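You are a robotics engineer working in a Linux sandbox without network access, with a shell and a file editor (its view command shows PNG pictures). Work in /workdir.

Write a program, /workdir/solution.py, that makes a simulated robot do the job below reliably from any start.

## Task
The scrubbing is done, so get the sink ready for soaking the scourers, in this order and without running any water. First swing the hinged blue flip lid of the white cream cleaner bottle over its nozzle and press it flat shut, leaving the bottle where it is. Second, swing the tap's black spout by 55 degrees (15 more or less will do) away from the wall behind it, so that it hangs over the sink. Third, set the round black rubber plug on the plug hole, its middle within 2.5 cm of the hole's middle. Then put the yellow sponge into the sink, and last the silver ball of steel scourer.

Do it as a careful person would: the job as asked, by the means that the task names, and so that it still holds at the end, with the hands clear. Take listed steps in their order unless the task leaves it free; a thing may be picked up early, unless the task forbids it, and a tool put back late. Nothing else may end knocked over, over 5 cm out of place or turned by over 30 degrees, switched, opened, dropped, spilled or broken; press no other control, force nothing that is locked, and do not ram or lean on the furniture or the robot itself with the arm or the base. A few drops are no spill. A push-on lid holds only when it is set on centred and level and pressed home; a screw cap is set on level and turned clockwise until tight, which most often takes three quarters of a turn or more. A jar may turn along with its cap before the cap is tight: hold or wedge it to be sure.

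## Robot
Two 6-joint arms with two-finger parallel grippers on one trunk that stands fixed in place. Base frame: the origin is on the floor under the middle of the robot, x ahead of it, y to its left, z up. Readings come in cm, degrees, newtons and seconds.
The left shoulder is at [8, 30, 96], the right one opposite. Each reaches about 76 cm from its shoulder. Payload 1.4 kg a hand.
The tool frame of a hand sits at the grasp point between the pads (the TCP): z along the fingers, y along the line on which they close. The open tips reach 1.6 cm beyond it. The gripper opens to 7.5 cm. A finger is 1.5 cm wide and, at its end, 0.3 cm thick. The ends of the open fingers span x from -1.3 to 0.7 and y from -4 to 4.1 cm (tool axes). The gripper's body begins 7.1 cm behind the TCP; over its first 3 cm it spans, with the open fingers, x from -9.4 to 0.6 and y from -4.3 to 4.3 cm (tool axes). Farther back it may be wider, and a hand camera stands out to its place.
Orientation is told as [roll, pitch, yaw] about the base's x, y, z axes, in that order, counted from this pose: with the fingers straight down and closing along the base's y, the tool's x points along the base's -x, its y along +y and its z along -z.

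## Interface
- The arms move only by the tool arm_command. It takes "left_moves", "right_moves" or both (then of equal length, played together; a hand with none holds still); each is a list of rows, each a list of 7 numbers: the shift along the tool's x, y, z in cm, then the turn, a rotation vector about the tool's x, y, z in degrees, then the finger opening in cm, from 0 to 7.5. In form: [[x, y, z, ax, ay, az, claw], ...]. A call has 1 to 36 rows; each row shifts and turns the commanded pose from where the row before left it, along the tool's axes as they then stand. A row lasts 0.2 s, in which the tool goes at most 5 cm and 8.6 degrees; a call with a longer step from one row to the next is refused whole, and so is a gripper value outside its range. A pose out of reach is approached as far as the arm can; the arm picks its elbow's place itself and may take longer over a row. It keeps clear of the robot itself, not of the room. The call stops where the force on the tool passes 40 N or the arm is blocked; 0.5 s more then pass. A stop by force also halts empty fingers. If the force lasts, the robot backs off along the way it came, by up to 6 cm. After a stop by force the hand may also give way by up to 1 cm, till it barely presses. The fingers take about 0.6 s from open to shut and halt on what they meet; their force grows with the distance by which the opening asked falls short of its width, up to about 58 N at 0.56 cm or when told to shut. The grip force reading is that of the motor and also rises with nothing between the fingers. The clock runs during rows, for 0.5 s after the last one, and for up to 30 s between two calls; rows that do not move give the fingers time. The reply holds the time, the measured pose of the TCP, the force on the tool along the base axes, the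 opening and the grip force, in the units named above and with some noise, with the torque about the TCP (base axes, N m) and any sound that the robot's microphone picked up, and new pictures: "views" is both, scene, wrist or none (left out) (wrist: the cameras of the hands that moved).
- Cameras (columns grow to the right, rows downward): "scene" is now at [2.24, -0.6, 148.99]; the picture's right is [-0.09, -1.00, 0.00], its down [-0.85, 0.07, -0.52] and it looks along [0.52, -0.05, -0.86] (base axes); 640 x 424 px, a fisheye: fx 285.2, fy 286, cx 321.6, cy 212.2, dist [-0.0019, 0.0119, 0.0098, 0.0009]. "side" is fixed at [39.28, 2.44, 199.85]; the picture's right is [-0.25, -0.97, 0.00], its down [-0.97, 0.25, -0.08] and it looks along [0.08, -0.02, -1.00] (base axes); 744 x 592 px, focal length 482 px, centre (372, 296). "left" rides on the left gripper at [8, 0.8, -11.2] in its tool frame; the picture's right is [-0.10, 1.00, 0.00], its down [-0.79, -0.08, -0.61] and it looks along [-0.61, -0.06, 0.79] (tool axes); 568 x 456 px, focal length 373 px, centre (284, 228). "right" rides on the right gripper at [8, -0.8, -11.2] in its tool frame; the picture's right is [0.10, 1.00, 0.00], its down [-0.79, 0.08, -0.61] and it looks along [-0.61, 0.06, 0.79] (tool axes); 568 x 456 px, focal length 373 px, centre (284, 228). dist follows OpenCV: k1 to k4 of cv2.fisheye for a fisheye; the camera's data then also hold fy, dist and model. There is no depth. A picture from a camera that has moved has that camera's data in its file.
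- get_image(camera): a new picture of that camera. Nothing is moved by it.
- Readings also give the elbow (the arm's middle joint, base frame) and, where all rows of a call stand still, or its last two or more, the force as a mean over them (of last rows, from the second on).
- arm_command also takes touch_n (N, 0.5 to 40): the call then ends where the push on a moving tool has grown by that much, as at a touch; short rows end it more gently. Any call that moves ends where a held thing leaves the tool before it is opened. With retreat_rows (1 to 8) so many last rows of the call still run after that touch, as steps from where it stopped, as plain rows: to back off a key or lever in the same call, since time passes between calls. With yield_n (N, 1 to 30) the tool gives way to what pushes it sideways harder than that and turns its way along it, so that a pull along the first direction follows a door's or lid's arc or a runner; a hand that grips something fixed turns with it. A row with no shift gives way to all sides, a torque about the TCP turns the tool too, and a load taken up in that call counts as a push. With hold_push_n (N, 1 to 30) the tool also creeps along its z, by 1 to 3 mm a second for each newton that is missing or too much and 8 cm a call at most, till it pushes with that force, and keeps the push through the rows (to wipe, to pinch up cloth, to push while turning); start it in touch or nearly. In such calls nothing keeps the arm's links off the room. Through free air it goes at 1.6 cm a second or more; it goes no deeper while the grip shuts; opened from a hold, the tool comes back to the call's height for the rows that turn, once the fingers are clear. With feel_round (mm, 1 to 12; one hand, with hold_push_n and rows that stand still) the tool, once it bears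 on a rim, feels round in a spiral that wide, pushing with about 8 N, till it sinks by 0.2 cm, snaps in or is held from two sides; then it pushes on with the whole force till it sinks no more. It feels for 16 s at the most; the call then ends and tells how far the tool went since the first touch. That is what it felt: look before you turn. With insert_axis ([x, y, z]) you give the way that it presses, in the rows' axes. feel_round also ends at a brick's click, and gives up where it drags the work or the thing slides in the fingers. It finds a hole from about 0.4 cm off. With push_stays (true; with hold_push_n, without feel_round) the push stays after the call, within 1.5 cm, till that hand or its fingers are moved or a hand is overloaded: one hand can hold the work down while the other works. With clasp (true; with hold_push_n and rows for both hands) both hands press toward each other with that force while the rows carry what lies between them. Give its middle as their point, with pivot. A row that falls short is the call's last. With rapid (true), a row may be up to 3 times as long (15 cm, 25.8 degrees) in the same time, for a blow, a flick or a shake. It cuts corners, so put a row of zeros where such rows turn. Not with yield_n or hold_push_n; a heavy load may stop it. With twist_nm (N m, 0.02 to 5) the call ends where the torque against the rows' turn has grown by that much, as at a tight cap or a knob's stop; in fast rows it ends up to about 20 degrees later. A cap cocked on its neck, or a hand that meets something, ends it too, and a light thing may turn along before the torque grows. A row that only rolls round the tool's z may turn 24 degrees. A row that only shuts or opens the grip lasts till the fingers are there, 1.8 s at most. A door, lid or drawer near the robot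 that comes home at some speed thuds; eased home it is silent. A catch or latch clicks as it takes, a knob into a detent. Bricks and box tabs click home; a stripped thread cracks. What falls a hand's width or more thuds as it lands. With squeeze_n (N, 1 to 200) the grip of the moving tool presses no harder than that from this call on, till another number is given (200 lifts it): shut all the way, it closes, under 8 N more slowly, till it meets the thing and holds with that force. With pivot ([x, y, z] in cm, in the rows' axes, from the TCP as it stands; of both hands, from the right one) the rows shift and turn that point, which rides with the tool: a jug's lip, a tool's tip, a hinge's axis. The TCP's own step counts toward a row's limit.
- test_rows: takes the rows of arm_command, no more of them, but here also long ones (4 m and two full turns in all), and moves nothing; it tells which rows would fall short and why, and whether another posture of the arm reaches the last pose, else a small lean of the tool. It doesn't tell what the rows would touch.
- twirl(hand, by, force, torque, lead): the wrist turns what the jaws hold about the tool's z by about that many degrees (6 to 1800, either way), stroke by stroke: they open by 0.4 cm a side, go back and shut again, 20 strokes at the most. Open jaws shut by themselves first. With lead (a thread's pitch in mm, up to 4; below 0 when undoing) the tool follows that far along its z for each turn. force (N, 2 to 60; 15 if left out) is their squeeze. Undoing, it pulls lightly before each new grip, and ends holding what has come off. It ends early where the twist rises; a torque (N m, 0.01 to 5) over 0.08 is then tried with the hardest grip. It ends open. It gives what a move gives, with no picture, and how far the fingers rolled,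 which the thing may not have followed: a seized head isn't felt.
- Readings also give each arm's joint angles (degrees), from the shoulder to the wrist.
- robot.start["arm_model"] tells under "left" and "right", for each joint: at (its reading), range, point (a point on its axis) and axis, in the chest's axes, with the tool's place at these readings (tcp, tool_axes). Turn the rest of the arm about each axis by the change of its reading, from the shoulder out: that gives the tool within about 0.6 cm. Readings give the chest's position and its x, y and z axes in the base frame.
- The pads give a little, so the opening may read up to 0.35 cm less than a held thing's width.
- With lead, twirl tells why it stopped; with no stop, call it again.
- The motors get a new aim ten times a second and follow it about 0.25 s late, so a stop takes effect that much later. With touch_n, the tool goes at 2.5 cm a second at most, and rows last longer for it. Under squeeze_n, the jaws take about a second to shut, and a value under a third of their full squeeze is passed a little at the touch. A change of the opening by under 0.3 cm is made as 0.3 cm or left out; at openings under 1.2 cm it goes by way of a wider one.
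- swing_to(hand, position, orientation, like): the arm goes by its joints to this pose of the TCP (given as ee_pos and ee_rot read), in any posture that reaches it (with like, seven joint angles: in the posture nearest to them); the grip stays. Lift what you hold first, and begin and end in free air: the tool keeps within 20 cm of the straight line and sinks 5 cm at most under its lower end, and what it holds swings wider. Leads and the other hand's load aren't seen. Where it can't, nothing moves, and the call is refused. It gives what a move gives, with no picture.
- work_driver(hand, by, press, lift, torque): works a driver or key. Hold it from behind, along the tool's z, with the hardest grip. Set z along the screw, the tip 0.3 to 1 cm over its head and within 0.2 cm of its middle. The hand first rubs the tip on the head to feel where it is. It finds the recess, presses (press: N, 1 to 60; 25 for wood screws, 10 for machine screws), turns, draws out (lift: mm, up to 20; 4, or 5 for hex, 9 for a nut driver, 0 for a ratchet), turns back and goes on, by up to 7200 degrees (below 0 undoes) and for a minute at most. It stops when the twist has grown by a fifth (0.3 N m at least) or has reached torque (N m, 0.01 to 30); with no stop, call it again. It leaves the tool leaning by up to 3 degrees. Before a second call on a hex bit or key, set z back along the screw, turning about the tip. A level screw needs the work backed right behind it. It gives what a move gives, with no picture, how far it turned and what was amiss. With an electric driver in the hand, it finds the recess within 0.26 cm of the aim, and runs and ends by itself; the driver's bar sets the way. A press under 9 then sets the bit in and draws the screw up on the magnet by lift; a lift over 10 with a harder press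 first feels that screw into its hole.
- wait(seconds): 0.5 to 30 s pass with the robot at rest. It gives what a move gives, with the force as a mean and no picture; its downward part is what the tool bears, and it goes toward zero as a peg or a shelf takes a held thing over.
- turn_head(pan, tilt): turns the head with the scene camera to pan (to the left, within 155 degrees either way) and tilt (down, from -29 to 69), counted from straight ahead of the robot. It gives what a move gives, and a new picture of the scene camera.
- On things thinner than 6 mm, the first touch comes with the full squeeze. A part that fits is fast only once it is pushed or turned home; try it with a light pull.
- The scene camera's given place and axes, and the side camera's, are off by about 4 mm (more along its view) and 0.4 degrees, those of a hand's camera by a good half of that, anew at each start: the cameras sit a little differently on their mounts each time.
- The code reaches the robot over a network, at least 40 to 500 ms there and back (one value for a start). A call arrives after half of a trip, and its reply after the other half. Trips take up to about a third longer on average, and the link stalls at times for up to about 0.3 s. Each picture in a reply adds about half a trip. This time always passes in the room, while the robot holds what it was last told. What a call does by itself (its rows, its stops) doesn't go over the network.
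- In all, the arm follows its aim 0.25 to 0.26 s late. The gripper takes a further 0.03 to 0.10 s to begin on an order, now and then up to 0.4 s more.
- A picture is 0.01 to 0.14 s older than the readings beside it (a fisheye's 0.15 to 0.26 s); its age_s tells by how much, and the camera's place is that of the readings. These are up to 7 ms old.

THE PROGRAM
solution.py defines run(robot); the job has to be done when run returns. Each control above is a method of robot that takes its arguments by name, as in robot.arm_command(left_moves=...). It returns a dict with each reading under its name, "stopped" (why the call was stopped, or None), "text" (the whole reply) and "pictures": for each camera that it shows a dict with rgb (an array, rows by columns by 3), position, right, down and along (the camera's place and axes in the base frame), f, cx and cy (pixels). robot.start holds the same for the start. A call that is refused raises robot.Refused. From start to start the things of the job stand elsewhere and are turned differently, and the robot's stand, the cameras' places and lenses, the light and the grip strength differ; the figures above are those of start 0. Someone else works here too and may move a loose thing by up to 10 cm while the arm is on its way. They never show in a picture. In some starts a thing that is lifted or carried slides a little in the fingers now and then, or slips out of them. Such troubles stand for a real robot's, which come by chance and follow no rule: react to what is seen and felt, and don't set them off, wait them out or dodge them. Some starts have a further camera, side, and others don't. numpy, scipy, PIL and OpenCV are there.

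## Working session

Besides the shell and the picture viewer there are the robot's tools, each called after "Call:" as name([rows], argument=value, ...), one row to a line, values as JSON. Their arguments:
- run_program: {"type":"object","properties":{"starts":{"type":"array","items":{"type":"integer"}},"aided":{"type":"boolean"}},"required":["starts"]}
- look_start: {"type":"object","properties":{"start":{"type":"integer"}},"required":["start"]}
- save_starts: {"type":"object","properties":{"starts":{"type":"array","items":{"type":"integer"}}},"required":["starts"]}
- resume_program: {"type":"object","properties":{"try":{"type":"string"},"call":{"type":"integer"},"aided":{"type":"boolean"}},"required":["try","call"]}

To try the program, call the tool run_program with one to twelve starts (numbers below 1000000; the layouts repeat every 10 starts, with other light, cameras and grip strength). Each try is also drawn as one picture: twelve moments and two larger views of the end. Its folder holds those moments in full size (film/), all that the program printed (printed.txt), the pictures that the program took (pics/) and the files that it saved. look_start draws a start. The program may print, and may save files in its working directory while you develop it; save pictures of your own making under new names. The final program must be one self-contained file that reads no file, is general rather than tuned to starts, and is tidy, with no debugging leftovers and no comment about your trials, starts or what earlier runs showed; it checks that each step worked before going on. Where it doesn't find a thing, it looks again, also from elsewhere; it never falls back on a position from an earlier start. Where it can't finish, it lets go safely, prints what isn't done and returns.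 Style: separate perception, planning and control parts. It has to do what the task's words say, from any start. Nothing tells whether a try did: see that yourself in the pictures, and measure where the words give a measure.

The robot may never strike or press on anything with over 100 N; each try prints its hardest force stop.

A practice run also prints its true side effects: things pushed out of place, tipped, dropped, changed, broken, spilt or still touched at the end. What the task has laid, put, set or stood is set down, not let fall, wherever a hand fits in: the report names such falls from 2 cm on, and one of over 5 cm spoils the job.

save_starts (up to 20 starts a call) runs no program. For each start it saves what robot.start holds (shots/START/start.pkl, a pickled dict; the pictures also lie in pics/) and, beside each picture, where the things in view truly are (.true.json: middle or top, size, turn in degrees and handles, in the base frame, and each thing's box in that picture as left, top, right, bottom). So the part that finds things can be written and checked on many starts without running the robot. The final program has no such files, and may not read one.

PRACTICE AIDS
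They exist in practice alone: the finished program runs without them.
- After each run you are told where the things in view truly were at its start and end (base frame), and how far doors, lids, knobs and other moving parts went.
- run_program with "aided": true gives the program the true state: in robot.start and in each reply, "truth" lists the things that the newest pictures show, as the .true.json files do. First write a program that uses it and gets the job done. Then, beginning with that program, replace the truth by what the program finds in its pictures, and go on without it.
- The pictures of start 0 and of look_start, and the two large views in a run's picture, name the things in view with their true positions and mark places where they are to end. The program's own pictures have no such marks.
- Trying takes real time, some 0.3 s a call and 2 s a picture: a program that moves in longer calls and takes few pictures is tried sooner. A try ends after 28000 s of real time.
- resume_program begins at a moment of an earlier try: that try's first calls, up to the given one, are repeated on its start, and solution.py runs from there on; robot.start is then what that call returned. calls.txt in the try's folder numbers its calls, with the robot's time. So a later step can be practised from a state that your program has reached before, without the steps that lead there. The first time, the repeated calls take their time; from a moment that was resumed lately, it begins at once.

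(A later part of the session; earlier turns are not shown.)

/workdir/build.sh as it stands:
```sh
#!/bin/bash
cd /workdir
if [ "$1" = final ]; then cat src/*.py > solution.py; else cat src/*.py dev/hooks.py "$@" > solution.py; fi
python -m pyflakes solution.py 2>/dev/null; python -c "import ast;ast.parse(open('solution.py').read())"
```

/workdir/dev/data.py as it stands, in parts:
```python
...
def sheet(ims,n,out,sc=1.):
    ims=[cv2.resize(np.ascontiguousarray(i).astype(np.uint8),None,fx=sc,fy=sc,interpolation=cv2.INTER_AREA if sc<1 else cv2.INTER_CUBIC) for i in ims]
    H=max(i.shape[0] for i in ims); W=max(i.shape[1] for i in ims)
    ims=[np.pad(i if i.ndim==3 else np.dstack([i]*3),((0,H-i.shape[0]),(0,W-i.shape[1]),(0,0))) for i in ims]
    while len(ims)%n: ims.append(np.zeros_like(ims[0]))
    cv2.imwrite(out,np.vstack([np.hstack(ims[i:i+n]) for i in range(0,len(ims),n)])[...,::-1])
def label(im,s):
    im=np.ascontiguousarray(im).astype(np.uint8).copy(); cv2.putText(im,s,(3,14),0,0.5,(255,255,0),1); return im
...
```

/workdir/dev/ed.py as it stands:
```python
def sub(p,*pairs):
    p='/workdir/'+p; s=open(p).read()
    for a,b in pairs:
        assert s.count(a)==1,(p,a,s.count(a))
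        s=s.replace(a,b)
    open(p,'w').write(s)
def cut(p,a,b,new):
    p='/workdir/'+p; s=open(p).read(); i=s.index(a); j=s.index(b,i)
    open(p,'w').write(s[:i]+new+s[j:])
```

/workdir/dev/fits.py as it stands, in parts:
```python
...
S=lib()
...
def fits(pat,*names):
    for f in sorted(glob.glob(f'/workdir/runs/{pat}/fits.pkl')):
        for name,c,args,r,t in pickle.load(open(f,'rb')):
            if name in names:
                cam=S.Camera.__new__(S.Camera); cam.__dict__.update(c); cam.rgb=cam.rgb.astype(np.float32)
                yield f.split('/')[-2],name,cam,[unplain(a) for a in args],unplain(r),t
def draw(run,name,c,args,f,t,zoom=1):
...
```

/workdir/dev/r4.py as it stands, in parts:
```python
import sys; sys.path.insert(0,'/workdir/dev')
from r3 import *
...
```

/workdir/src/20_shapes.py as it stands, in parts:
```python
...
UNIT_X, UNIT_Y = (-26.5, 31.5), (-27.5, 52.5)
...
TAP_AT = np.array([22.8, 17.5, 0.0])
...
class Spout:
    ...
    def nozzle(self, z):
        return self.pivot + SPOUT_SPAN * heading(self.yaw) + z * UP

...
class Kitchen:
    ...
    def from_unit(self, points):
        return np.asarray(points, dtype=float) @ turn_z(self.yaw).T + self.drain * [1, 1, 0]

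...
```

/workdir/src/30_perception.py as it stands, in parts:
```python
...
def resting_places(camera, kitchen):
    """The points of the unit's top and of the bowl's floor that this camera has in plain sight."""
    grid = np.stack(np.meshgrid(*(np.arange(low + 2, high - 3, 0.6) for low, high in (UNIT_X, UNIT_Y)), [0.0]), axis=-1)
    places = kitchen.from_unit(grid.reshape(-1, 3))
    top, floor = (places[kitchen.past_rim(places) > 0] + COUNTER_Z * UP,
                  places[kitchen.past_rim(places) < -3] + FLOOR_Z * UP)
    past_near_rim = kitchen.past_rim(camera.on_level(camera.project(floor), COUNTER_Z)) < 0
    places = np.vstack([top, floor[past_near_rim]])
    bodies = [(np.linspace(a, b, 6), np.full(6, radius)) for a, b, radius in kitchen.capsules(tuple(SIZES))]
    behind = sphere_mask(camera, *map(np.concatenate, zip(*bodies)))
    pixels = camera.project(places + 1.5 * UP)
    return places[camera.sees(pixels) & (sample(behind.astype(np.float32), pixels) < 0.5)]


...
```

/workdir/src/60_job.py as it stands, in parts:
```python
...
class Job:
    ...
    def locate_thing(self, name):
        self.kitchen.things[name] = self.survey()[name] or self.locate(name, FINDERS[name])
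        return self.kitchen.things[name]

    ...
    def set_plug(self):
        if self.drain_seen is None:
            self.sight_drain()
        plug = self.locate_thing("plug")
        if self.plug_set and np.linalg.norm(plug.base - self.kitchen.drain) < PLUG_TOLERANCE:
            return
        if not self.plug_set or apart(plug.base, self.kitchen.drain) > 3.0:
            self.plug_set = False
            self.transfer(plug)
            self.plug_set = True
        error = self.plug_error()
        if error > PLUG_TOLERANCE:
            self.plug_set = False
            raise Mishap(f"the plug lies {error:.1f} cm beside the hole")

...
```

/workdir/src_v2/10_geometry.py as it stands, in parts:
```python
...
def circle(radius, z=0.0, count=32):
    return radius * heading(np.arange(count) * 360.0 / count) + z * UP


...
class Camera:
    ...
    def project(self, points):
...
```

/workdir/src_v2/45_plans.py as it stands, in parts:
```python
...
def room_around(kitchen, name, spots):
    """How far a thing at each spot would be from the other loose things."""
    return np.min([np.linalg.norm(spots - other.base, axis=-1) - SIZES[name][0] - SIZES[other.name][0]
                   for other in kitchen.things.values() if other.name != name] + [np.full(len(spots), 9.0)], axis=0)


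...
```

View /workdir/tmp/m.png

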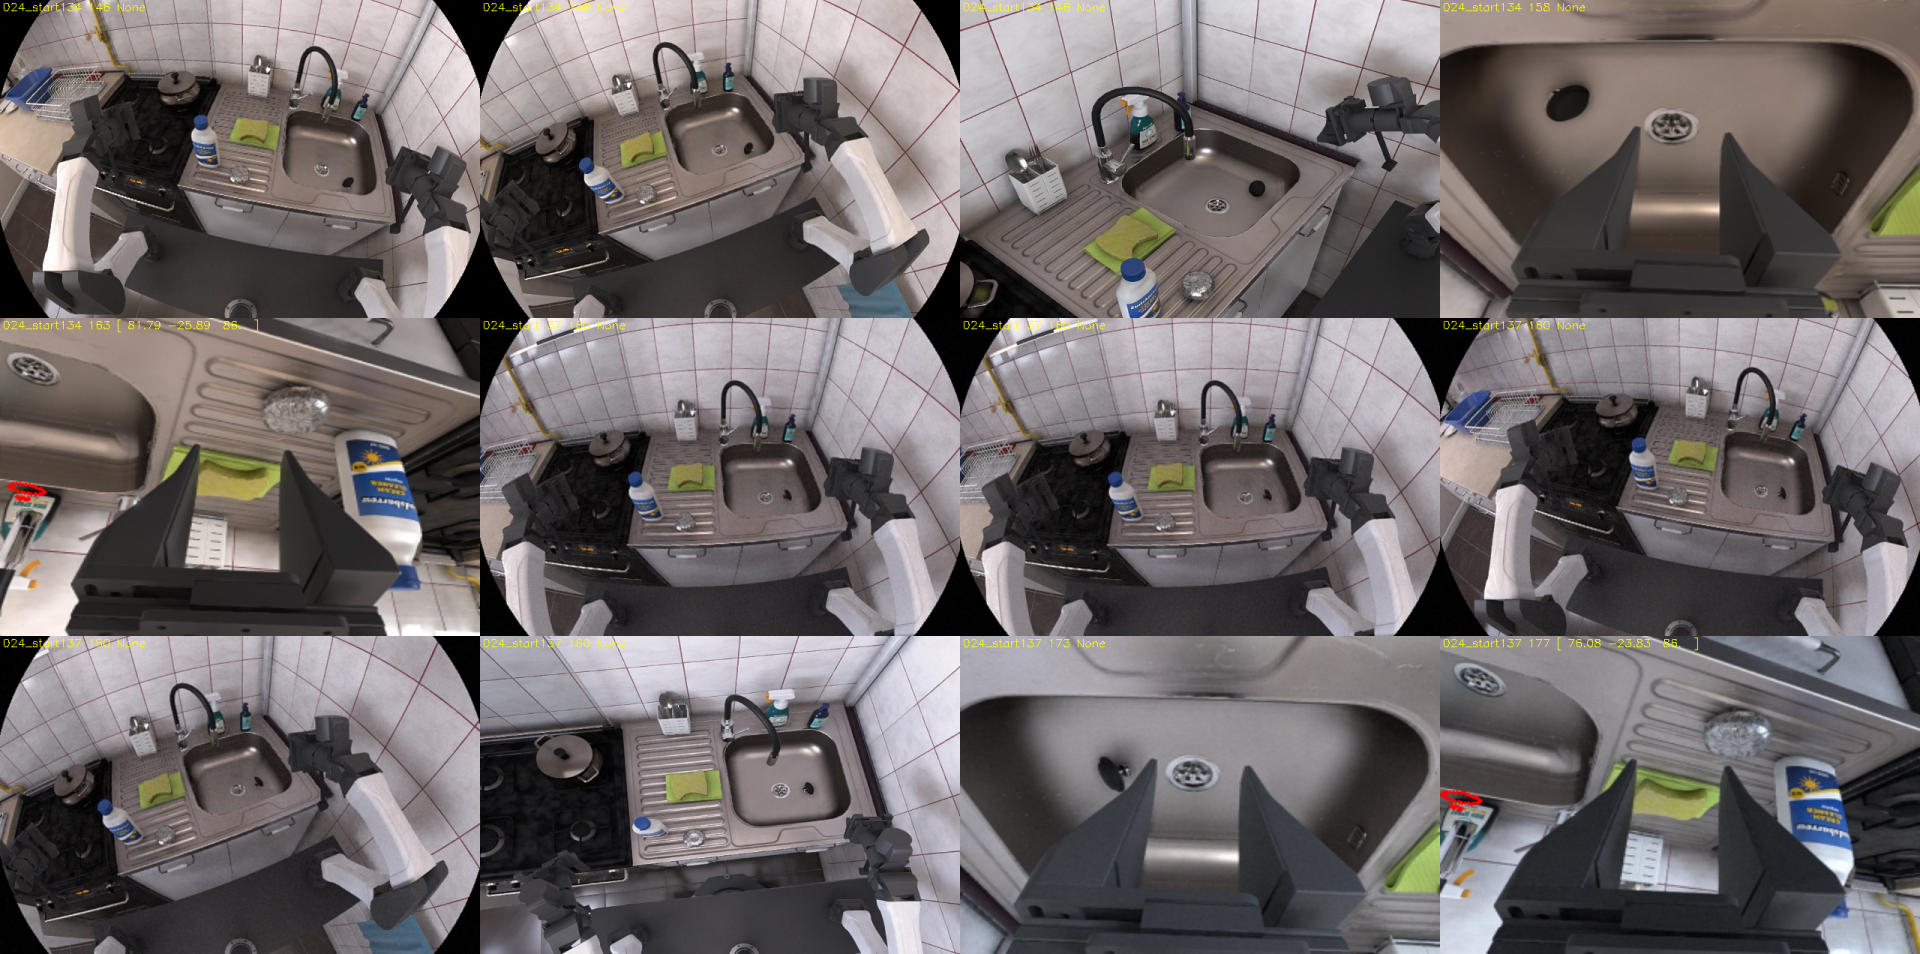

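```bash
cd /workdir; cat > tmp/e1.py <<'EOF'
import sys; sys.path.insert(0,'/workdir/dev')
from ed import *
sub('src/30_perception.py',('''    """The points of the unit's top and of the bowl's floor that this camera has in plain sight."""
    grid = np.stack(np.meshgrid(*(np.arange(low + 2, high - 3, 0.6) for low, high in (UNIT_X, UNIT_Y)), [0.0]), axis=-1)
    places = kitchen.from_unit(grid.reshape(-1, 3))
''','''    """The points of the unit's top and of the bowl's floor, before the tap, that this camera has in plain sight."""
    xs, ys = np.arange(UNIT_X[0] + 2, TAP_AT[0] - 6, 0.6), np.arange(UNIT_Y[0] + 2, UNIT_Y[1] - 3, 0.6)
    places = kitchen.from_unit(list(product(xs, ys, [0.0])))
'''))
sub('src/60_job.py',('''        plug = self.locate_thing("plug")
        if self.plug_set and np''','''        if self.plug_set and room_around(self.kitchen, "plug", self.kitchen.drain[None])[0] < -3.5:
            return                      # it was checked, and since then something has come to lie over it
        plug = self.locate_thing("plug")
        if self.plug_set and np'''))
EOF
python tmp/e1.py; ./build.sh
```

```text
(no output)
```

Call:
run_program(starts=[140,141,142,143,144,145,146,147,148,149])

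```text
start 140: the simulator could not run this start; take another

start 141: the program ran to its end; ended at 298 s after 113 calls; force stops 0; side effects: none; picture: runs/025_start141/film.png
truly, at the start (base frame, cm): cream cleaner flip lid middle [44.8, 26.5, 108.2], turned to 120.0 degrees (shut 0.0, open 150.0); tap spout middle [77.8, -12.4, 110.6], turned to 55.0 degrees (shut -100.0, open 60.0); sink plug middle [46.9, 17.3, 87.5], turned -20.0 degrees; plug hole top [56.5, -18.7, 71.8], turned -90.0 degrees; sponge middle [58.3, 13.6, 88.0]; sink top [58.8, -18.8, 72.4], turned -90.0 degrees; steel scourer middle [37.5, 14.5, 87.7]; oven knob middle [28.7, 42.5, 79.0], turned to 0.0 degrees (shut 0.0, open 240.0); cream cleaner middle [41.5, 26.5, 96.3], turned -90.0 degrees; small burner cap middle [45.5, 49.9, 86.4], turned -90.0 degrees; pan support middle [45.5, 49.9, 86.2], turned -90.0 degrees; back right ring knob middle [28.7, 66.5, 79.0], turned to 0.0 degrees (shut 0.0, open 160.0); front right ring knob middle [28.7, 74.0, 79.0], turned to 0.0 degrees (shut 0.0, open 160.0); hand soap bottle middle [79.9, -32.6, 92.1], turned -90.0 degrees; hand soap pump middle [79.8, -32.3, 99.9], slid to -0.0 (shut 0.0, open 1.1); right sink cupboard door middle [32.3, -24.8, 46.4], turned to 0.0 degrees (shut 0.0, open 88.0)
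truly, at the end (base frame, cm): cream cleaner flip lid middle [41.5, 26.5, 107.0], turned to -0.0 degrees (shut 0.0, open 150.0); tap spout middle [69.4, -6.6, 110.6], turned to 1.3 degrees (shut -100.0, open 60.0); sink plug middle [56.1, -18.9, 73.7], turned -36.0 degrees; plug hole top [56.5, -18.7, 71.8], turned -90.0 degrees; sponge middle [66.5, -9.2, 74.0]; sink top [58.8, -18.8, 72.4], turned -90.0 degrees; steel scourer middle [62.1, -26.5, 74.1]; cream cleaner middle [41.5, 26.5, 96.3], turned -90.0 degrees; small burner cap middle [45.5, 49.9, 86.4], turned -90.0 degrees; pan support middle [45.5, 49.9, 86.2], turned -90.0 degrees; oven knob middle [28.7, 42.5, 79.0], turned to 0.0 degrees (shut 0.0, open 240.0); back right ring knob middle [28.7, 66.5, 79.0], turned to 0.0 degrees (shut 0.0, open 160.0); pot lid middle [71.0, 49.9, 99.5], turned -90.0 degrees; belly pot middle [71.0, 49.9, 92.7], turned -138.0 degrees; front right ring knob middle [28.7, 74.0, 79.0], turned to 0.0 degrees (shut 0.0, open 160.0)
truly, parts that move: cream cleaner flip lid turns from 0 (shut) to 150 (open) degrees: 120 at the start, -0 to 120 on the way, -0 at the end; tap spout turns from -100 (shut) to 60 (open) degrees: 55 at the start, 1.3 to 55 on the way, 1.3 at the end; oven knob turns from 0 (shut) to 240 (open) degrees: 0 at the start, 0 to 0 on the way, 0 at the end; back right ring knob turns from 0 (shut) to 160 (open) degrees: 0 at the start, 0 to 0 on the way, 0 at the end; front right ring knob turns from 0 (shut) to 160 (open) degrees: 0 at the start, 0 to 0 on the way, 0 at the end; hand soap pump slides from 0 (shut) to 11 (open) mm: -0 at the start, -0 to -0 on the way, -0 at the end; right sink cupboard door turns from 0 (shut) to 88 (open) degrees: 0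 at the start, 0 to 0 on the way, 0 at the end; tap heat knob turns from 0 (shut) to 95 (open) degrees: -0 at the start, -0 to -0 on the way, -0 at the end
[166] Starting the step anew: the hand's camera doesn't show the plug where it was
[291] All done.

start 142: the program ran to its end; ended at 302 s after 113 calls; force stops 0; side effects: none; picture: runs/025_start142/film.png
truly, at the start (base frame, cm): cream cleaner flip lid middle [49.8, 21.5, 108.2], turned to 120.0 degrees (shut 0.0, open 150.0); tap spout middle [82.8, -17.4, 110.6], turned to 55.0 degrees (shut -100.0, open 60.0); sink plug middle [44.0, 1.4, 87.5], turned -80.0 degrees; plug hole top [61.5, -23.7, 71.8], turned -90.0 degrees; sponge middle [63.3, 8.6, 88.0]; sink top [63.8, -23.8, 72.4], turned -90.0 degrees; steel scourer middle [42.5, 9.5, 87.7]; oven knob middle [33.7, 37.5, 79.0], turned to 0.0 degrees (shut 0.0, open 240.0); cream cleaner middle [46.5, 21.5, 96.3], turned -90.0 degrees; small burner cap middle [50.5, 44.9, 86.4], turned -90.0 degrees; pan support middle [50.5, 44.9, 86.2], turned -90.0 degrees; back right ring knob middle [33.7, 61.5, 79.0], turned to 0.0 degrees (shut 0.0, open 160.0); sponge cloth middle [63.1, 7.6, 86.5], its own corners [[57.5, 16.7, 86.2], [56.9, -1.2, 86.2], [57.7, -1.0, 86.6], [58.3, 16.8, 86.6]], 53% lying open; front right ring knob middle [33.7, 69.0, 79.0], turned to 0.0 degrees (shut 0.0, open 160.0); right sink cupboard door middle [37.3, -29.8, 46.4], turned to 0.0 degrees (shut 0.0, open 88.0)
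truly, at the end (base frame, cm): cream cleaner flip lid middle [46.5, 21.5, 107.0], turned to -0.0 degrees (shut 0.0, open 150.0); tap spout middle [74.3, -11.3, 110.6], turned to -0.3 degrees (shut -100.0, open 60.0); sink plug middle [61.3, -23.8, 73.3], turned -75.0 degrees; plug hole top [61.5, -23.7, 71.8], turned -90.0 degrees; sponge middle [71.4, -15.0, 73.9]; sink top [63.8, -23.8, 72.4], turned -90.0 degrees; steel scourer middle [67.3, -31.8, 74.1]; cream cleaner middle [46.5, 21.5, 96.3], turned -90.0 degrees; small burner cap middle [50.5, 44.9, 86.4], turned -90.0 degrees; pan support middle [50.5, 44.9, 86.2], turned -90.0 degrees; oven knob middle [33.7, 37.5, 79.0], turned to 0.0 degrees (shut 0.0, open 240.0); back right ring knob middle [33.7, 61.5, 79.0], turned to 0.0 degrees (shut 0.0, open 160.0); front right ring knob middle [33.7, 69.0, 79.0], turned to 0.0 degrees (shut 0.0, open 160.0); pan support middle [50.5, 75.9, 86.2], turned -90.0 degrees
truly, parts that move: cream cleaner flip lid turns from 0 (shut) to 150 (open) degrees: 120 at the start, -0 to 120 on the way, -0 at the end; tap spout turns from -100 (shut) to 60 (open) degrees: 55 at the start, -0.3 to 55 on the way, -0.3 at the end; oven knob turns from 0 (shut) to 240 (open) degrees: 0 at the start, 0 to 0 on the way, 0 at the end; back right ring knob turns from 0 (shut) to 160 (open) degrees: 0 at the start, 0 to 0 on the way, 0 at the end; front right ring knob turns from 0 (shut) to 160 (open) degrees: 0 at the start, 0 to 0 on the way, 0 at the end; right sink cupboard door turns from 0 (shut) to 88 (open) degrees: 0 at the start, 0 to 0 on the way, 0 at the end; tap heat knob turns from 0 (shut) to 95 (open) degrees: -0 at the start, -0 to -0 on the way, -0 at the end;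 tap lever turns from 0 (shut) to 30 (open) degrees: 0 at the start, 0 to 0 on the way, 0 at the end
[295] All done.

start 143: the program ran to its end; ended at 323 s after 125 calls; force stops 0; side effects: none; picture: runs/025_start143/film.png
truly, at the start (base frame, cm): cream cleaner flip lid middle [49.8, 16.5, 108.2], turned to 120.0 degrees (shut 0.0, open 150.0); tap spout middle [82.8, -22.4, 110.6], turned to 55.0 degrees (shut -100.0, open 60.0); sink plug middle [47.3, -2.0, 87.5], turned 106.0 degrees; plug hole top [61.5, -28.8, 71.8], turned -90.0 degrees; sponge middle [63.3, 3.6, 88.0]; sink top [63.8, -28.8, 72.4], turned -90.0 degrees; steel scourer middle [42.5, 4.5, 87.7]; oven knob middle [33.7, 32.5, 79.0], turned to 0.0 degrees (shut 0.0, open 240.0); small burner cap middle [50.5, 39.9, 86.4], turned -90.0 degrees; pan support middle [50.5, 39.9, 86.2], turned -90.0 degrees; cream cleaner middle [46.5, 16.5, 96.3], turned -90.0 degrees; back right ring knob middle [33.7, 56.5, 79.0], turned to 0.0 degrees (shut 0.0, open 160.0); front right ring knob middle [33.7, 64.0, 79.0], turned to 0.0 degrees (shut 0.0, open 160.0); sponge cloth middle [63.1, 2.6, 86.5], its own corners [[57.5, 11.7, 86.2], [56.9, -6.2, 86.2], [57.7, -6.0, 86.6], [58.3, 11.8, 86.6]], 53% lying open; pan support middle [76.0, 39.9, 86.2], turned -90.0 degrees; belly pot middle [76.0, 39.9, 92.7], turned -138.0 degrees
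truly, at the end (base frame, cm): cream cleaner flip lid middle [46.5, 16.5, 107.0], turned to -0.0 degrees (shut 0.0, open 150.0); tap spout middle [74.3, -16.5, 110.6], turned to 0.7 degrees (shut -100.0, open 60.0); sink plug middle [61.1, -28.9, 73.7], turned 106.0 degrees; plug hole top [61.5, -28.8, 71.8], turned -90.0 degrees; sponge middle [72.1, -19.2, 74.0]; sink top [63.8, -28.8, 72.4], turned -90.0 degrees; steel scourer middle [66.9, -36.8, 74.1]; small burner cap middle [50.5, 39.9, 86.4], turned -90.0 degrees; pan support middle [50.5, 39.9, 86.2], turned -90.0 degrees; oven knob middle [33.7, 32.5, 79.0], turned to 0.0 degrees (shut 0.0, open 240.0); cream cleaner middle [46.5, 16.5, 96.3], turned -90.0 degrees; back right ring knob middle [33.7, 56.5, 79.0], turned to 0.0 degrees (shut 0.0, open 160.0); front right ring knob middle [33.7, 64.0, 79.0], turned to 0.0 degrees (shut 0.0, open 160.0); large burner cap middle [50.5, 70.9, 86.4], turned -90.0 degrees; pan support middle [50.5, 70.9, 86.2], turned -90.0 degrees; front left ring knob middle [33.7, 71.5, 79.0], turned to 0.0 degrees (shut 0.0, open 160.0)
truly, parts that move: cream cleaner flip lid turns from 0 (shut) to 150 (open) degrees: 120 at the start, -0 to 120 on the way, -0 at the end; tap spout turns from -100 (shut) to 60 (open) degrees: 55 at the start, 0.7 to 55 on the way, 0.7 at the end; oven knob turns from 0 (shut) to 240 (open) degrees: 0 at the start, 0 to 0 on the way, 0 at the end; back right ring knob turns from 0 (shut) to 160 (open) degrees: 0 at the start, 0 to 0 on the way, 0 at the end; front right ring knob turns from 0 (shut) to 160 (open) degrees: 0 at the start, 0 to 0 on the way, 0 at the end; front left ring knob turns from 0 (shut) to 160 (open) degrees: 0 at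 the start, 0 to 0 on the way, 0 at the end; tap heat knob turns from 0 (shut) to 95 (open) degrees: -0 at the start, -0 to -0 on the way, -0 at the end; hand soap pump slides from 0 (shut) to 11 (open) mm: -0 at the start, -0 to -0 on the way, -0 at the end
[161] Starting the step anew: the hand's camera doesn't show the plug where it was
[260] Starting the step anew: the fingers have no firm hold of the scourer
[316] All done.

start 144: the program ran to its end; ended at 326 s after 115 calls; force stops 0; side effects: none; picture: runs/025_start144/film.png
truly, at the start (base frame, cm): cream cleaner flip lid middle [44.8, 21.5, 108.2], turned to 120.0 degrees (shut 0.0, open 150.0); tap spout middle [77.8, -17.4, 110.6], turned to 55.0 degrees (shut -100.0, open 60.0); sink plug middle [48.1, 9.7, 87.5], turned 92.0 degrees; plug hole top [56.5, -23.7, 71.8], turned -90.0 degrees; sponge middle [58.3, 8.6, 88.0]; sink top [58.8, -23.8, 72.4], turned -90.0 degrees; steel scourer middle [37.5, 9.5, 87.7]; cream cleaner middle [41.5, 21.5, 96.3], turned -90.0 degrees; small burner cap middle [45.5, 44.9, 86.4], turned -90.0 degrees; pan support middle [45.5, 44.9, 86.2], turned -90.0 degrees; oven knob middle [28.7, 37.5, 79.0], turned to 0.0 degrees (shut 0.0, open 240.0); sponge cloth middle [58.1, 7.6, 86.5], its own corners [[52.5, 16.7, 86.2], [51.9, -1.2, 86.2], [52.7, -1.0, 86.6], [53.3, 16.8, 86.6]], 53% lying open; pan support middle [71.0, 44.9, 86.2], turned -90.0 degrees; belly pot middle [71.0, 44.9, 92.7], turned -138.0 degrees; pot lid middle [71.0, 44.9, 99.5], turned -90.0 degrees; back right ring knob middle [28.7, 61.5, 79.0], turned to 0.0 degrees (shut 0.0, open 160.0)
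truly, at the end (base frame, cm): cream cleaner flip lid middle [41.5, 21.5, 107.0], turned to -0.0 degrees (shut 0.0, open 150.0); tap spout middle [69.4, -11.6, 110.6], turned to 1.3 degrees (shut -100.0, open 60.0); sink plug middle [56.0, -24.1, 73.7], turned 102.0 degrees; plug hole top [56.5, -23.7, 71.8], turned -90.0 degrees; sponge middle [66.7, -15.6, 73.8]; sink top [58.8, -23.8, 72.4], turned -90.0 degrees; steel scourer middle [63.0, -32.7, 74.1]; small burner cap middle [45.5, 44.9, 86.4], turned -90.0 degrees; pan support middle [45.5, 44.9, 86.2], turned -90.0 degrees; cream cleaner middle [41.5, 21.5, 96.3], turned -90.0 degrees; oven knob middle [28.7, 37.5, 79.0], turned to 0.0 degrees (shut 0.0, open 240.0); back right ring knob middle [28.7, 61.5, 79.0], turned to 0.0 degrees (shut 0.0, open 160.0); front right ring knob middle [28.7, 69.0, 79.0], turned to 0.0 degrees (shut 0.0, open 160.0); pot lid middle [71.0, 44.9, 99.5], turned -90.0 degrees; belly pot middle [71.0, 44.9, 92.7], turned -138.0 degrees; pan support middle [45.5, 75.9, 86.2], turned -90.0 degrees
truly, parts that move: cream cleaner flip lid turns from 0 (shut) to 150 (open) degrees: 120 at the start, -0 to 120 on the way, -0 at the end; tap spout turns from -100 (shut) to 60 (open) degrees: 55 at the start, 1.3 to 55 on the way, 1.3 at the end; oven knob turns from 0 (shut) to 240 (open) degrees: 0 at the start, 0 to 0 on the way, 0 at the end; back right ring knob turns from 0 (shut) to 160 (open) degrees: 0 at the start, 0 to 0 on the way, 0 at the end; front right ring knob turns from 0 (shut) to 160 (open) degrees: 0 at the start, 0 to 0 on the way, 0 at the end; tap lever turns from 0 (shut) to 30 (open) degrees: 0 at the start, 0 to 0 on the way, 0 at the end; tap heat knob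 turns from 0 (shut) to 95 (open) degrees: -0 at the start, -0 to -0 on the way, -0 at the end; hand soap pump slides from 0 (shut) to 11 (open) mm: -0 at the start, -0 to -0 on the way, -0 at the end
[181] Starting the step anew: the hand's camera doesn't show the plug where it was
[318] All done.

start 145: the program ran to its end; ended at 300 s after 111 calls; force stops 0; side effects: none; picture: runs/025_start145/film.png
truly, at the start (base frame, cm): cream cleaner flip lid middle [49.8, 16.5, 108.2], turned to 120.0 degrees (shut 0.0, open 150.0); tap spout middle [82.8, -22.4, 110.6], turned to 55.0 degrees (shut -100.0, open 60.0); sink plug middle [52.0, 0.7, 87.5], turned -143.0 degrees; plug hole top [61.5, -28.8, 71.8], turned -90.0 degrees; sponge middle [63.3, 3.6, 88.0]; sink top [63.8, -28.8, 72.4], turned -90.0 degrees; steel scourer middle [42.5, 4.5, 87.7]; oven knob middle [33.7, 32.5, 79.0], turned to 0.0 degrees (shut 0.0, open 240.0); pan support middle [50.5, 39.9, 86.2], turned -90.0 degrees; cream cleaner middle [46.5, 16.5, 96.3], turned -90.0 degrees; sponge cloth middle [63.1, 2.6, 86.5], its own corners [[57.5, 11.7, 86.2], [56.9, -6.2, 86.2], [57.7, -6.0, 86.6], [58.3, 11.8, 86.6]], 53% lying open; pan support middle [76.0, 39.9, 86.2], turned -90.0 degrees; belly pot middle [76.0, 39.9, 92.7], turned -138.0 degrees; pot lid middle [76.0, 39.9, 99.5], turned -90.0 degrees; right sink cupboard door middle [37.3, -34.8, 46.4], turned to 0.0 degrees (shut 0.0, open 88.0); tap lever middle [79.9, -15.3, 96.1], turned to 0.0 degrees (shut 0.0, open 30.0)
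truly, at the end (base frame, cm): cream cleaner flip lid middle [46.5, 16.5, 107.0], turned to -0.0 degrees (shut 0.0, open 150.0); tap spout middle [74.5, -16.8, 110.6], turned to 2.6 degrees (shut -100.0, open 60.0); sink plug middle [61.2, -29.2, 73.7], turned -132.0 degrees; plug hole top [61.5, -28.8, 71.8], turned -90.0 degrees; sponge middle [70.9, -20.6, 73.7]; sink top [63.8, -28.8, 72.4], turned -90.0 degrees; steel scourer middle [68.7, -37.7, 74.1]; small burner cap middle [50.5, 39.9, 86.4], turned -90.0 degrees; pan support middle [50.5, 39.9, 86.2], turned -90.0 degrees; oven knob middle [33.7, 32.5, 79.0], turned to 0.0 degrees (shut 0.0, open 240.0); cream cleaner middle [46.5, 16.5, 96.3], turned -90.0 degrees; back right ring knob middle [33.7, 56.5, 79.0], turned to 0.0 degrees (shut 0.0, open 160.0); front right ring knob middle [33.7, 64.0, 79.0], turned to 0.0 degrees (shut 0.0, open 160.0); large burner cap middle [50.5, 70.9, 86.4], turned -90.0 degrees; pan support middle [50.5, 70.9, 86.2], turned -90.0 degrees; front left ring knob middle [33.7, 71.5, 79.0], turned to 0.0 degrees (shut 0.0, open 160.0)
truly, parts that move: cream cleaner flip lid turns from 0 (shut) to 150 (open) degrees: 120 at the start, -0 to 120 on the way, -0 at the end; tap spout turns from -100 (shut) to 60 (open) degrees: 55 at the start, 2.6 to 55 on the way, 2.6 at the end; oven knob turns from 0 (shut) to 240 (open) degrees: 0 at the start, 0 to 0 on the way, 0 at the end; right sink cupboard door turns from 0 (shut) to 88 (open) degrees: 0 at the start, 0 to 0 on the way, 0 at the end; tap lever turns from 0 (shut) to 30 (open) degrees: 0 at the start, 0 to 0 on the way, 0 at the end; tap heat knob turns from 0 (shut) to 95 (open) degrees: -0 at the start, -0 to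 -0 on the way, -0 at the end; back right ring knob turns from 0 (shut) to 160 (open) degrees: 0 at the start, 0 to 0 on the way, 0 at the end; front right ring knob turns from 0 (shut) to 160 (open) degrees: 0 at the start, 0 to 0 on the way, 0 at the end
[292] All done.

start 146: the program ran to its end; ended at 308 s after 112 calls; force stops 0; side effects: none; picture: runs/025_start146/film.png
truly, at the start (base frame, cm): cream cleaner flip lid middle [45.2, 25.9, 108.2], turned to 120.0 degrees (shut 0.0, open 150.0); tap spout middle [77.8, -12.4, 110.6], turned to 55.0 degrees (shut -100.0, open 60.0); sink plug middle [47.2, 17.8, 87.5], turned -99.0 degrees; plug hole top [56.5, -18.7, 71.8], turned -90.0 degrees; sponge middle [58.3, 13.6, 88.0]; sink top [58.8, -18.8, 72.4], turned -90.0 degrees; steel scourer middle [37.5, 14.5, 87.7]; small burner cap middle [45.5, 49.9, 86.4], turned -90.0 degrees; pan support middle [45.5, 49.9, 86.2], turned -90.0 degrees; oven knob middle [28.7, 42.5, 79.0], turned to 0.0 degrees (shut 0.0, open 240.0); cream cleaner middle [42.0, 26.7, 96.3], turned -104.0 degrees; pan support middle [71.0, 49.9, 86.2], turned -90.0 degrees; belly pot middle [71.0, 49.9, 92.7], turned -138.0 degrees; sponge cloth middle [58.1, 12.6, 86.5], its own corners [[52.5, 21.7, 86.2], [51.9, 3.8, 86.2], [52.7, 4.0, 86.6], [53.3, 21.8, 86.6]], 53% lying open; pot lid middle [71.0, 49.9, 99.5], turned -90.0 degrees; hand soap bottle middle [79.9, -32.6, 92.1], turned -90.0 degrees
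truly, at the end (base frame, cm): cream cleaner flip lid middle [42.0, 26.7, 107.0], turned to -0.0 degrees (shut 0.0, open 150.0); tap spout middle [69.6, -7.0, 110.6], turned to 3.3 degrees (shut -100.0, open 60.0); sink plug middle [56.1, -19.0, 73.7], turned -114.0 degrees; plug hole top [56.5, -18.7, 71.8], turned -90.0 degrees; sponge middle [66.6, -9.4, 74.0]; sink top [58.8, -18.8, 72.4], turned -90.0 degrees; steel scourer middle [64.5, -27.0, 74.1]; cream cleaner middle [42.0, 26.7, 96.3], turned -104.0 degrees; small burner cap middle [45.5, 49.9, 86.4], turned -90.0 degrees; pan support middle [45.5, 49.9, 86.2], turned -90.0 degrees; oven knob middle [28.7, 42.5, 79.0], turned to 0.0 degrees (shut 0.0, open 240.0); back right ring knob middle [28.7, 66.5, 79.0], turned to 0.0 degrees (shut 0.0, open 160.0); pot lid middle [71.0, 49.9, 99.5], turned -90.0 degrees; front right ring knob middle [28.7, 74.0, 79.0], turned to 0.0 degrees (shut 0.0, open 160.0); belly pot middle [71.0, 49.9, 92.7], turned -138.0 degrees
truly, parts that move: cream cleaner flip lid turns from 0 (shut) to 150 (open) degrees: 120 at the start, -0 to 120 on the way, -0 at the end; tap spout turns from -100 (shut) to 60 (open) degrees: 55 at the start, 3.2 to 55 on the way, 3.3 at the end; oven knob turns from 0 (shut) to 240 (open) degrees: 0 at the start, 0 to 0 on the way, 0 at the end; hand soap pump slides from 0 (shut) to 11 (open) mm: -0 at the start, -0 to -0 on the way, -0 at the end; right sink cupboard door turns from 0 (shut) to 88 (open) degrees: 0 at the start, 0 to 0 on the way, 0 at the end; back right ring knob turns from 0 (shut) to 160 (open) degrees: 0 at the start, 0 to 0 on the way, 0 at the end; front right ring knob turns from 0 (shut) to 160 (open) degrees: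 0 at the start, 0 to 0 on the way, 0 at the end; tap heat knob turns from 0 (shut) to 95 (open) degrees: -0 at the start, -0 to -0 on the way, -0 at the end
[300] All done.

start 147: the program ran to its end; ended at 287 s after 112 calls; force stops 0; side effects: none; picture: runs/025_start147/film.png
truly, at the start (base frame, cm): cream cleaner flip lid middle [44.8, 21.5, 108.2], turned to 120.0 degrees (shut 0.0, open 150.0); tap spout middle [77.8, -17.4, 110.6], turned to 55.0 degrees (shut -100.0, open 60.0); sink plug middle [39.7, 1.8, 87.5], turned 8.0 degrees; plug hole top [56.5, -23.7, 71.8], turned -90.0 degrees; sponge middle [58.3, 8.6, 88.0]; sink top [58.8, -23.8, 72.4], turned -90.0 degrees; steel scourer middle [37.5, 9.5, 87.7]; cream cleaner middle [41.5, 21.5, 96.3], turned -90.0 degrees; pan support middle [45.5, 44.9, 86.2], turned -90.0 degrees; oven knob middle [28.7, 37.5, 79.0], turned to 0.0 degrees (shut 0.0, open 240.0); sponge cloth middle [58.1, 7.6, 86.5], its own corners [[52.5, 16.7, 86.2], [51.9, -1.2, 86.2], [52.7, -1.0, 86.6], [53.3, 16.8, 86.6]], 53% lying open; pan support middle [71.0, 44.9, 86.2], turned -90.0 degrees; belly pot middle [71.0, 44.9, 92.7], turned -138.0 degrees; pot lid middle [71.0, 44.9, 99.5], turned -90.0 degrees; back right ring knob middle [28.7, 61.5, 79.0], turned to 0.0 degrees (shut 0.0, open 160.0); cutlery holder middle [84.1, 10.4, 92.7], turned -93.0 degrees
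truly, at the end (base frame, cm): cream cleaner flip lid middle [41.5, 21.5, 107.0], turned to -0.0 degrees (shut 0.0, open 150.0); tap spout middle [69.5, -11.7, 110.6], turned to 2.1 degrees (shut -100.0, open 60.0); sink plug middle [56.4, -23.6, 73.4], turned -12.0 degrees; plug hole top [56.5, -23.7, 71.8], turned -90.0 degrees; sponge middle [66.3, -14.6, 73.9]; sink top [58.8, -23.8, 72.4], turned -90.0 degrees; steel scourer middle [63.3, -31.8, 74.1]; small burner cap middle [45.5, 44.9, 86.4], turned -90.0 degrees; cream cleaner middle [41.5, 21.5, 96.3], turned -90.0 degrees; pan support middle [45.5, 44.9, 86.2], turned -90.0 degrees; oven knob middle [28.7, 37.5, 79.0], turned to 0.0 degrees (shut 0.0, open 240.0); front right ring knob middle [28.7, 69.0, 79.0], turned to 0.0 degrees (shut 0.0, open 160.0); pot lid middle [71.0, 44.9, 99.5], turned -90.0 degrees; pan support middle [45.5, 75.9, 86.2], turned -90.0 degrees; belly pot middle [71.0, 44.9, 92.7], turned -138.0 degrees
truly, parts that move: cream cleaner flip lid turns from 0 (shut) to 150 (open) degrees: 120 at the start, -0 to 120 on the way, -0 at the end; tap spout turns from -100 (shut) to 60 (open) degrees: 55 at the start, 2.1 to 55 on the way, 2.1 at the end; oven knob turns from 0 (shut) to 240 (open) degrees: 0 at the start, 0 to 0 on the way, 0 at the end; back right ring knob turns from 0 (shut) to 160 (open) degrees: 0 at the start, 0 to 0 on the way, 0 at the end; front right ring knob turns from 0 (shut) to 160 (open) degrees: 0 at the start, 0 to 0 on the way, 0 at the end; tap lever turns from 0 (shut) to 30 (open) degrees: 0 at the start, 0 to 0 on the way, 0 at the end; tap heat knob turns from 0 (shut) to 95 (open) degrees: -0 at the start, -0 to -0 on the way, -0 at the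 end; hand soap pump slides from 0 (shut) to 11 (open) mm: -0 at the start, -0 to -0 on the way, -0 at the end
[282] All done.

start 148: the program ran to its end; ended at 189 s after 71 calls; force stops 0; side effects: none; picture: runs/025_start148/film.png
truly, at the start (base frame, cm): cream cleaner flip lid middle [49.8, 16.5, 108.2], turned to 120.0 degrees (shut 0.0, open 150.0); tap spout middle [82.8, -22.4, 110.6], turned to 55.0 degrees (shut -100.0, open 60.0); sink plug middle [50.9, 0.4, 87.5], turned -23.0 degrees; plug hole top [61.5, -28.8, 71.8], turned -90.0 degrees; sponge middle [63.3, 3.6, 88.0]; sink top [63.8, -28.8, 72.4], turned -90.0 degrees; steel scourer middle [42.5, 4.5, 87.7]; oven knob middle [33.7, 32.5, 79.0], turned to 0.0 degrees (shut 0.0, open 240.0); cream cleaner middle [46.5, 16.5, 96.3], turned -90.0 degrees; small burner cap middle [50.5, 39.9, 86.4], turned -90.0 degrees; pan support middle [50.5, 39.9, 86.2], turned -90.0 degrees; back right ring knob middle [33.7, 56.5, 79.0], turned to 0.0 degrees (shut 0.0, open 160.0); front right ring knob middle [33.7, 64.0, 79.0], turned to 0.0 degrees (shut 0.0, open 160.0); sponge cloth middle [63.1, 2.6, 86.5], its own corners [[57.5, 11.7, 86.2], [56.9, -6.2, 86.2], [57.7, -6.0, 86.6], [58.3, 11.8, 86.6]], 53% lying open; right sink cupboard door middle [37.3, -34.8, 46.4], turned to 0.0 degrees (shut 0.0, open 88.0); tap lever middle [79.9, -15.3, 96.1], turned to 0.0 degrees (shut 0.0, open 30.0)
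truly, at the end (base frame, cm): cream cleaner flip lid middle [46.5, 16.5, 107.0], turned to -0.0 degrees (shut 0.0, open 150.0); tap spout middle [82.8, -22.4, 110.6], turned to 55.0 degrees (shut -100.0, open 60.0); sink plug middle [50.9, 0.4, 87.5], turned -23.0 degrees; plug hole top [61.5, -28.8, 71.8], turned -90.0 degrees; sponge middle [63.3, 3.6, 88.0]; sink top [63.8, -28.8, 72.4], turned -90.0 degrees; steel scourer middle [42.5, 4.5, 87.7]; small burner cap middle [50.5, 39.9, 86.4], turned -90.0 degrees; pan support middle [50.5, 39.9, 86.2], turned -90.0 degrees; oven knob middle [33.7, 32.5, 79.0], turned to 0.0 degrees (shut 0.0, open 240.0); cream cleaner middle [46.5, 16.5, 96.3], turned -90.0 degrees; back right ring knob middle [33.7, 56.5, 79.0], turned to 0.0 degrees (shut 0.0, open 160.0); front right ring knob middle [33.7, 64.0, 79.0], turned to 0.0 degrees (shut 0.0, open 160.0); large burner cap middle [50.5, 70.9, 86.4], turned -90.0 degrees; pan support middle [50.5, 70.9, 86.2], turned -90.0 degrees; front left ring knob middle [33.7, 71.5, 79.0], turned to 0.0 degrees (shut 0.0, open 160.0)
truly, parts that move: cream cleaner flip lid turns from 0 (shut) to 150 (open) degrees: 120 at the start, -0 to 120 on the way, -0 at the end; tap spout turns from -100 (shut) to 60 (open) degrees: 55 at the start, 55 to 55 on the way, 55 at the end; oven knob turns from 0 (shut) to 240 (open) degrees: 0 at the start, 0 to 0 on the way, 0 at the end; back right ring knob turns from 0 (shut) to 160 (open) degrees: 0 at the start, 0 to 0 on the way, 0 at the end; front right ring knob turns from 0 (shut) to 160 (open) degrees: 0 at the start, 0 to 0 on the way, 0 at the end; right sink cupboard door turns from 0 (shut) to 88 (open) degrees: 0 at the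 start, 0 to 0 on the way, 0 at the end; tap lever turns from 0 (shut) to 30 (open) degrees: 0 at the start, 0 to 0 on the way, 0 at the end; front left ring knob turns from 0 (shut) to 160 (open) degrees: 0 at the start, 0 to 0 on the way, 0 at the end
[84] Starting the step anew: the hand's camera doesn't show the nozzle where it was
[98] Starting the step anew: the hand's camera doesn't show the nozzle where it was
[112] Starting the step anew: the hand's camera doesn't show the nozzle where it was
[126] Starting the step anew: the hand's camera doesn't show the nozzle where it was
[139] Starting the step anew: the hand's camera doesn't show the nozzle where it was
[154] Starting the step anew: the hand's camera doesn't show the nozzle where it was
[168] Starting the step anew: the hand's camera doesn't show the nozzle where it was
[182] Starting the step anew: the hand's camera doesn't show the nozzle where it was
[189] Not done: swing the spout over the sink; set the plug on the plug hole; put the sponge into the sink; put the steel scourer into the sink

start 149: the program ran to its end; ended at 319 s after 113 calls; force stops 0; side effects: none; picture: runs/025_start149/film.png
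truly, at the start (base frame, cm): cream cleaner flip lid middle [49.8, 26.5, 108.2], turned to 120.0 degrees (shut 0.0, open 150.0); tap spout middle [82.8, -12.4, 110.6], turned to 55.0 degrees (shut -100.0, open 60.0); sink plug middle [48.6, 9.3, 87.5], turned -105.0 degrees; plug hole top [61.5, -18.7, 71.8], turned -90.0 degrees; sponge middle [63.3, 13.6, 88.0]; sink top [63.8, -18.8, 72.4], turned -90.0 degrees; steel scourer middle [42.5, 14.5, 87.7]; oven knob middle [33.7, 42.5, 79.0], turned to 0.0 degrees (shut 0.0, open 240.0); pan support middle [50.5, 49.9, 86.2], turned -90.0 degrees; cream cleaner middle [46.5, 26.5, 96.3], turned -90.0 degrees; sponge cloth middle [63.1, 12.6, 86.5], its own corners [[57.5, 21.7, 86.2], [56.9, 3.8, 86.2], [57.7, 4.0, 86.6], [58.3, 21.8, 86.6]], 53% lying open; belly pot middle [76.0, 49.9, 92.7], turned -138.0 degrees; pan support middle [76.0, 49.9, 86.2], turned -90.0 degrees; pot lid middle [76.0, 49.9, 99.5], turned -90.0 degrees; right sink cupboard door middle [37.3, -24.8, 46.4], turned to 0.0 degrees (shut 0.0, open 88.0)
truly, at the end (base frame, cm): cream cleaner flip lid middle [46.5, 26.5, 107.0], turned to -0.0 degrees (shut 0.0, open 150.0); tap spout middle [74.4, -6.7, 110.6], turned to 1.7 degrees (shut -100.0, open 60.0); sink plug middle [61.2, -18.9, 73.7], turned -102.0 degrees; plug hole top [61.5, -18.7, 71.8], turned -90.0 degrees; sponge middle [70.2, -9.1, 73.9]; sink top [63.8, -18.8, 72.4], turned -90.0 degrees; steel scourer middle [66.6, -26.5, 74.1]; cream cleaner middle [46.5, 26.5, 96.3], turned -90.0 degrees; oven knob middle [33.7, 42.5, 79.0], turned to 0.0 degrees (shut 0.0, open 240.0); small burner cap middle [50.5, 49.9, 86.4], turned -90.0 degrees; pan support middle [50.5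, 49.9, 86.2], turned -90.0 degrees; back right ring knob middle [33.7, 66.5, 79.0], turned to 0.0 degrees (shut 0.0, open 160.0); front right ring knob middle [33.7, 74.0, 79.0], turned to 0.0 degrees (shut 0.0, open 160.0)
truly, parts that move: cream cleaner flip lid turns from 0 (shut) to 150 (open) degrees: 120 at the start, -0 to 120 on the way, -0 at the end; tap spout turns from -100 (shut) to 60 (open) degrees: 55 at the start, 1.7 to 55 on the way, 1.7 at the end; oven knob turns from 0 (shut) to 240 (open) degrees: 0 at the start, 0 to 0 on the way, 0 at the end; right sink cupboard door turns from 0 (shut) to 88 (open) degrees: 0 at the start, 0 to 0 on the way, 0 at the end; back right ring knob turns from 0 (shut) to 160 (open) degrees: 0 at the start, 0 to 0 on the way, 0 at the end; front right ring knob turns from 0 (shut) to 160 (open) degrees: 0 at the start, 0 to 0 on the way, 0 at the end; tap heat knob turns from 0 (shut) to 95 (open) degrees: -0 at the start, -0 to -0 on the way, -0 at the end; tap lever turns from 0 (shut) to 30 (open) degrees: 0 at the start, 0 to 0 on the way, 0 at the end
[311] All done.
```

```bash
cd /workdir; grep -n "spout\|nozzle\|fit_fingers\|find_unit" runs/025_start148/log.txt | head -24 | cut -c1-170; for f in runs/02[2-5]*/log.txt; do echo $f $(grep fit_nozzle $f | head -3 | sed 's/.*-> //' ); done; python - <<'EOF'
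import sys; sys.path.insert(0,'/workdir/dev')
from fits import *
ims=[]
for x in list(fits('025_start148','fit_nozzle'))[:5]+list(fits('025_start14[35]','fit_nozzle')):
    im=draw(*x); c=x[2]; sp=x[3][0]
    for a in c.project(np.vstack([sp.nozzle(97.25)+S.circle(1.3,0,12),sp.nozzle(105.75)+S.circle(1.3,0,12)])): cv2.circle(im,tuple(int(round(v)) for v in a),1,(0,255,0),-1)
    ims.append(label(im,f'{x[0]} {x[5]:.0f}'))
sheet(ims[:9],3,'/workdir/tmp/m.png',1.0)
EOF
```

```text
3:  [0] find_spout -> [ 84.73 -11.05   0.  ] yaw -97.8 q=[0.62]
4:  [0] find_unit -> [ 62.22 -28.51  71.9 ] yaw 0.7 spout [ 84.73 -11.05   0.  ] yaw -97.8 q=[0.62]
11:  [17] find_spout -> [ 84.73 -11.31   0.  ] yaw -97.3 q=[0.64]
12:  [17] find_unit -> [ 61.8  -28.64  71.9 ] yaw -0.5 spout [ 84.73 -11.31   0.  ] yaw -97.3 q=[0.64]
18:  [23] fit_fingers -> [ 0.34 -0.03  0.1 ] q=[0.78, 0.68]
20:  [24] fit_fingers -> [0.2  0.24 0.27] q=[0.81, 0.74]
40:  [75] find_spout -> [ 84.74 -11.3    0.  ] yaw -97.4 q=[0.64]
41:  [75] plan_spout -> ('right', -2.137805998880249, 98) q=[]
44:  [84] fit_nozzle -> None q=[0.52, 0.32]
45:  [84] fit_nozzle -> None q=[0.53, 0.34]
46:Starting the step anew: the hand's camera doesn't show the nozzle where it was
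48:  [90] find_spout -> [ 84.73 -11.3    0.  ] yaw -97.3 q=[0.64]
49:  [90] plan_spout -> ('right', -2.1381822548363365, 98) q=[]
51:  [98] fit_nozzle -> None q=[0.53, 0.31]
52:  [98] fit_nozzle -> None q=[0.54, 0.31]
53:Starting the step anew: the hand's camera doesn't show the nozzle where it was
55:  [104] find_spout -> [ 84.73 -11.31   0.  ] yaw -97.3 q=[0.64]
56:  [104] plan_spout -> ('right', -2.147110577645977, 98) q=[]
58:  [112] fit_nozzle -> None q=[0.53, 0.31]
59:  [112] fit_nozzle -> None q=[0.52, 0.29]
60:Starting the step anew: the hand's camera doesn't show the nozzle where it was
62:  [118] find_spout -> [ 84.73 -11.31   0.  ] yaw -97.3 q=[0.64]
63:  [118] plan_spout -> ('right', -2.145929863841314, 98) q=[]
65:  [126] fit_nozzle -> None q=[0.49, 0.33]
runs/022_start121/log.txt [ 76.94 -22.55 101.34] q=[0.71, 0.65] [ 76.78 -23.12 101.43] q=[0.72, 0.63]
runs/022_start122/log.txt [ 82.52 -27.61 101.06] q=[0.76, 0.61] [ 82.18 -28.07 101.16] q=[0.78, 0.64]
runs/022_start123/log.txt [ 80.39 -32.72 103.69] q=[0.75, 0.73] [ 80.32 -33.15 103.54] q=[0.7, 0.65]
runs/022_start124/log.txt [ 76.28 -27.42 102.42] q=[0.76, 0.65] [ 76.1 -27.43 102.34] q=[0.71, 0.61]
runs/022_start125/log.txt [ 81.54 -32.36 101.58] q=[0.77, 0.67] [ 81.39 -32.31 101.55] q=[0.78, 0.69]
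runs/022_start126/log.txt [ 76.7 -22.38 102.22] q=[0.7, 0.67] [ 76.14 -22.99 102.1 ] q=[0.69, 0.6]
runs/022_start127/log.txt [ 75.78 -27.6 103.23] q=[0.75, 0.67] [ 75.39 -27.7 103.09] q=[0.71, 0.6]
runs/022_start128/log.txt [ 84.41 -32.47 100.46] q=[0.71, 0.61] [ 83.33 -32.56 99.93] q=[0.75, 0.65]
runs/023_start130/log.txt [ 77.8 -27.66 100.87] q=[0.73, 0.6] [ 77.06 -28.09 100.82] q=[0.74, 0.66]
runs/023_start132/log.txt [ 82.08 -27.65 100.96] q=[0.74, 0.7] [ 82.16 -28.16 101.1 ] q=[0.76, 0.62]
runs/023_start133/log.txt [ 80.03 -32.71 103.58] q=[0.76, 0.7] [ 80.18 -33.11 103.6 ] q=[0.76, 0.67]
runs/024_start130/log.txt [ 77.83 -27.78 100.91] q=[0.74, 0.59] [ 77.15 -28.12 100.86] q=[0.75, 0.65]
runs/024_start132/log.txt [ 81.97 -27.66 100.92] q=[0.77, 0.71] [ 81.79 -28.16 101.03] q=[0.78, 0.68]
runs/024_start134/log.txt [ 76.18 -27.48 102.41] q=[0.75, 0.67] [ 75.93 -27.45 102.37] q=[0.7, 0.61]
runs/024_start135/log.txt [ 81.66 -32.42 101.54] q=[0.78, 0.66] [ 81.53 -32.61 101.54] q=[0.77, 0.68]
runs/024_start137/log.txt [ 75.94 -27.41 103.35] q=[0.71, 0.68] [ 75.44 -27.9 103.1 ] q=[0.71, 0.59]
runs/024_start139/log.txt [ 83.56 -22.2 100.41] q=[0.66, 0.57] [ 82.83 -22.37 100.38] q=[0.78, 0.67]
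runs/025_start141/log.txt [ 76.93 -22.59 101.36] q=[0.72, 0.65] [ 76.83 -23.09 101.4 ] q=[0.73, 0.65]
runs/025_start142/log.txt [ 81.83 -27.7 100.98] q=[0.75, 0.67] [ 82.2 -27.73 101.15] q=[0.75, 0.65]
runs/025_start143/log.txt [ 79.86 -32.87 103.45] q=[0.77, 0.71] [ 80.09 -33.15 103.76] q=[0.76, 0.68]
runs/025_start144/log.txt [ 76.26 -27.59 102.45] q=[0.71, 0.66] [ 75.87 -27.77 102.32] q=[0.69, 0.58]
runs/025_start145/log.txt [ 81.79 -32.49 101.59] q=[0.76, 0.68] [ 81.53 -32.21 101.64] q=[0.78, 0.69]
runs/025_start146/log.txt [ 76.46 -22.57 102.24] q=[0.72, 0.66] [ 76.15 -23. 102.16] q=[0.69, 0.59]
runs/025_start147/log.txt [ 75.76 -27.53 103.21] q=[0.76, 0.68] [ 75.61 -27.92 103.11] q=[0.7, 0.6]
runs/025_start148/log.txt None q=[0.52, 0.32] None q=[0.53, 0.34] None q=[0.53, 0.31]
runs/025_start149/log.txt [ 83.92 -22.07 100.82] q=[0.65, 0.6] [ 82.74 -22.3 100.42] q=[0.8, 0.67]
```

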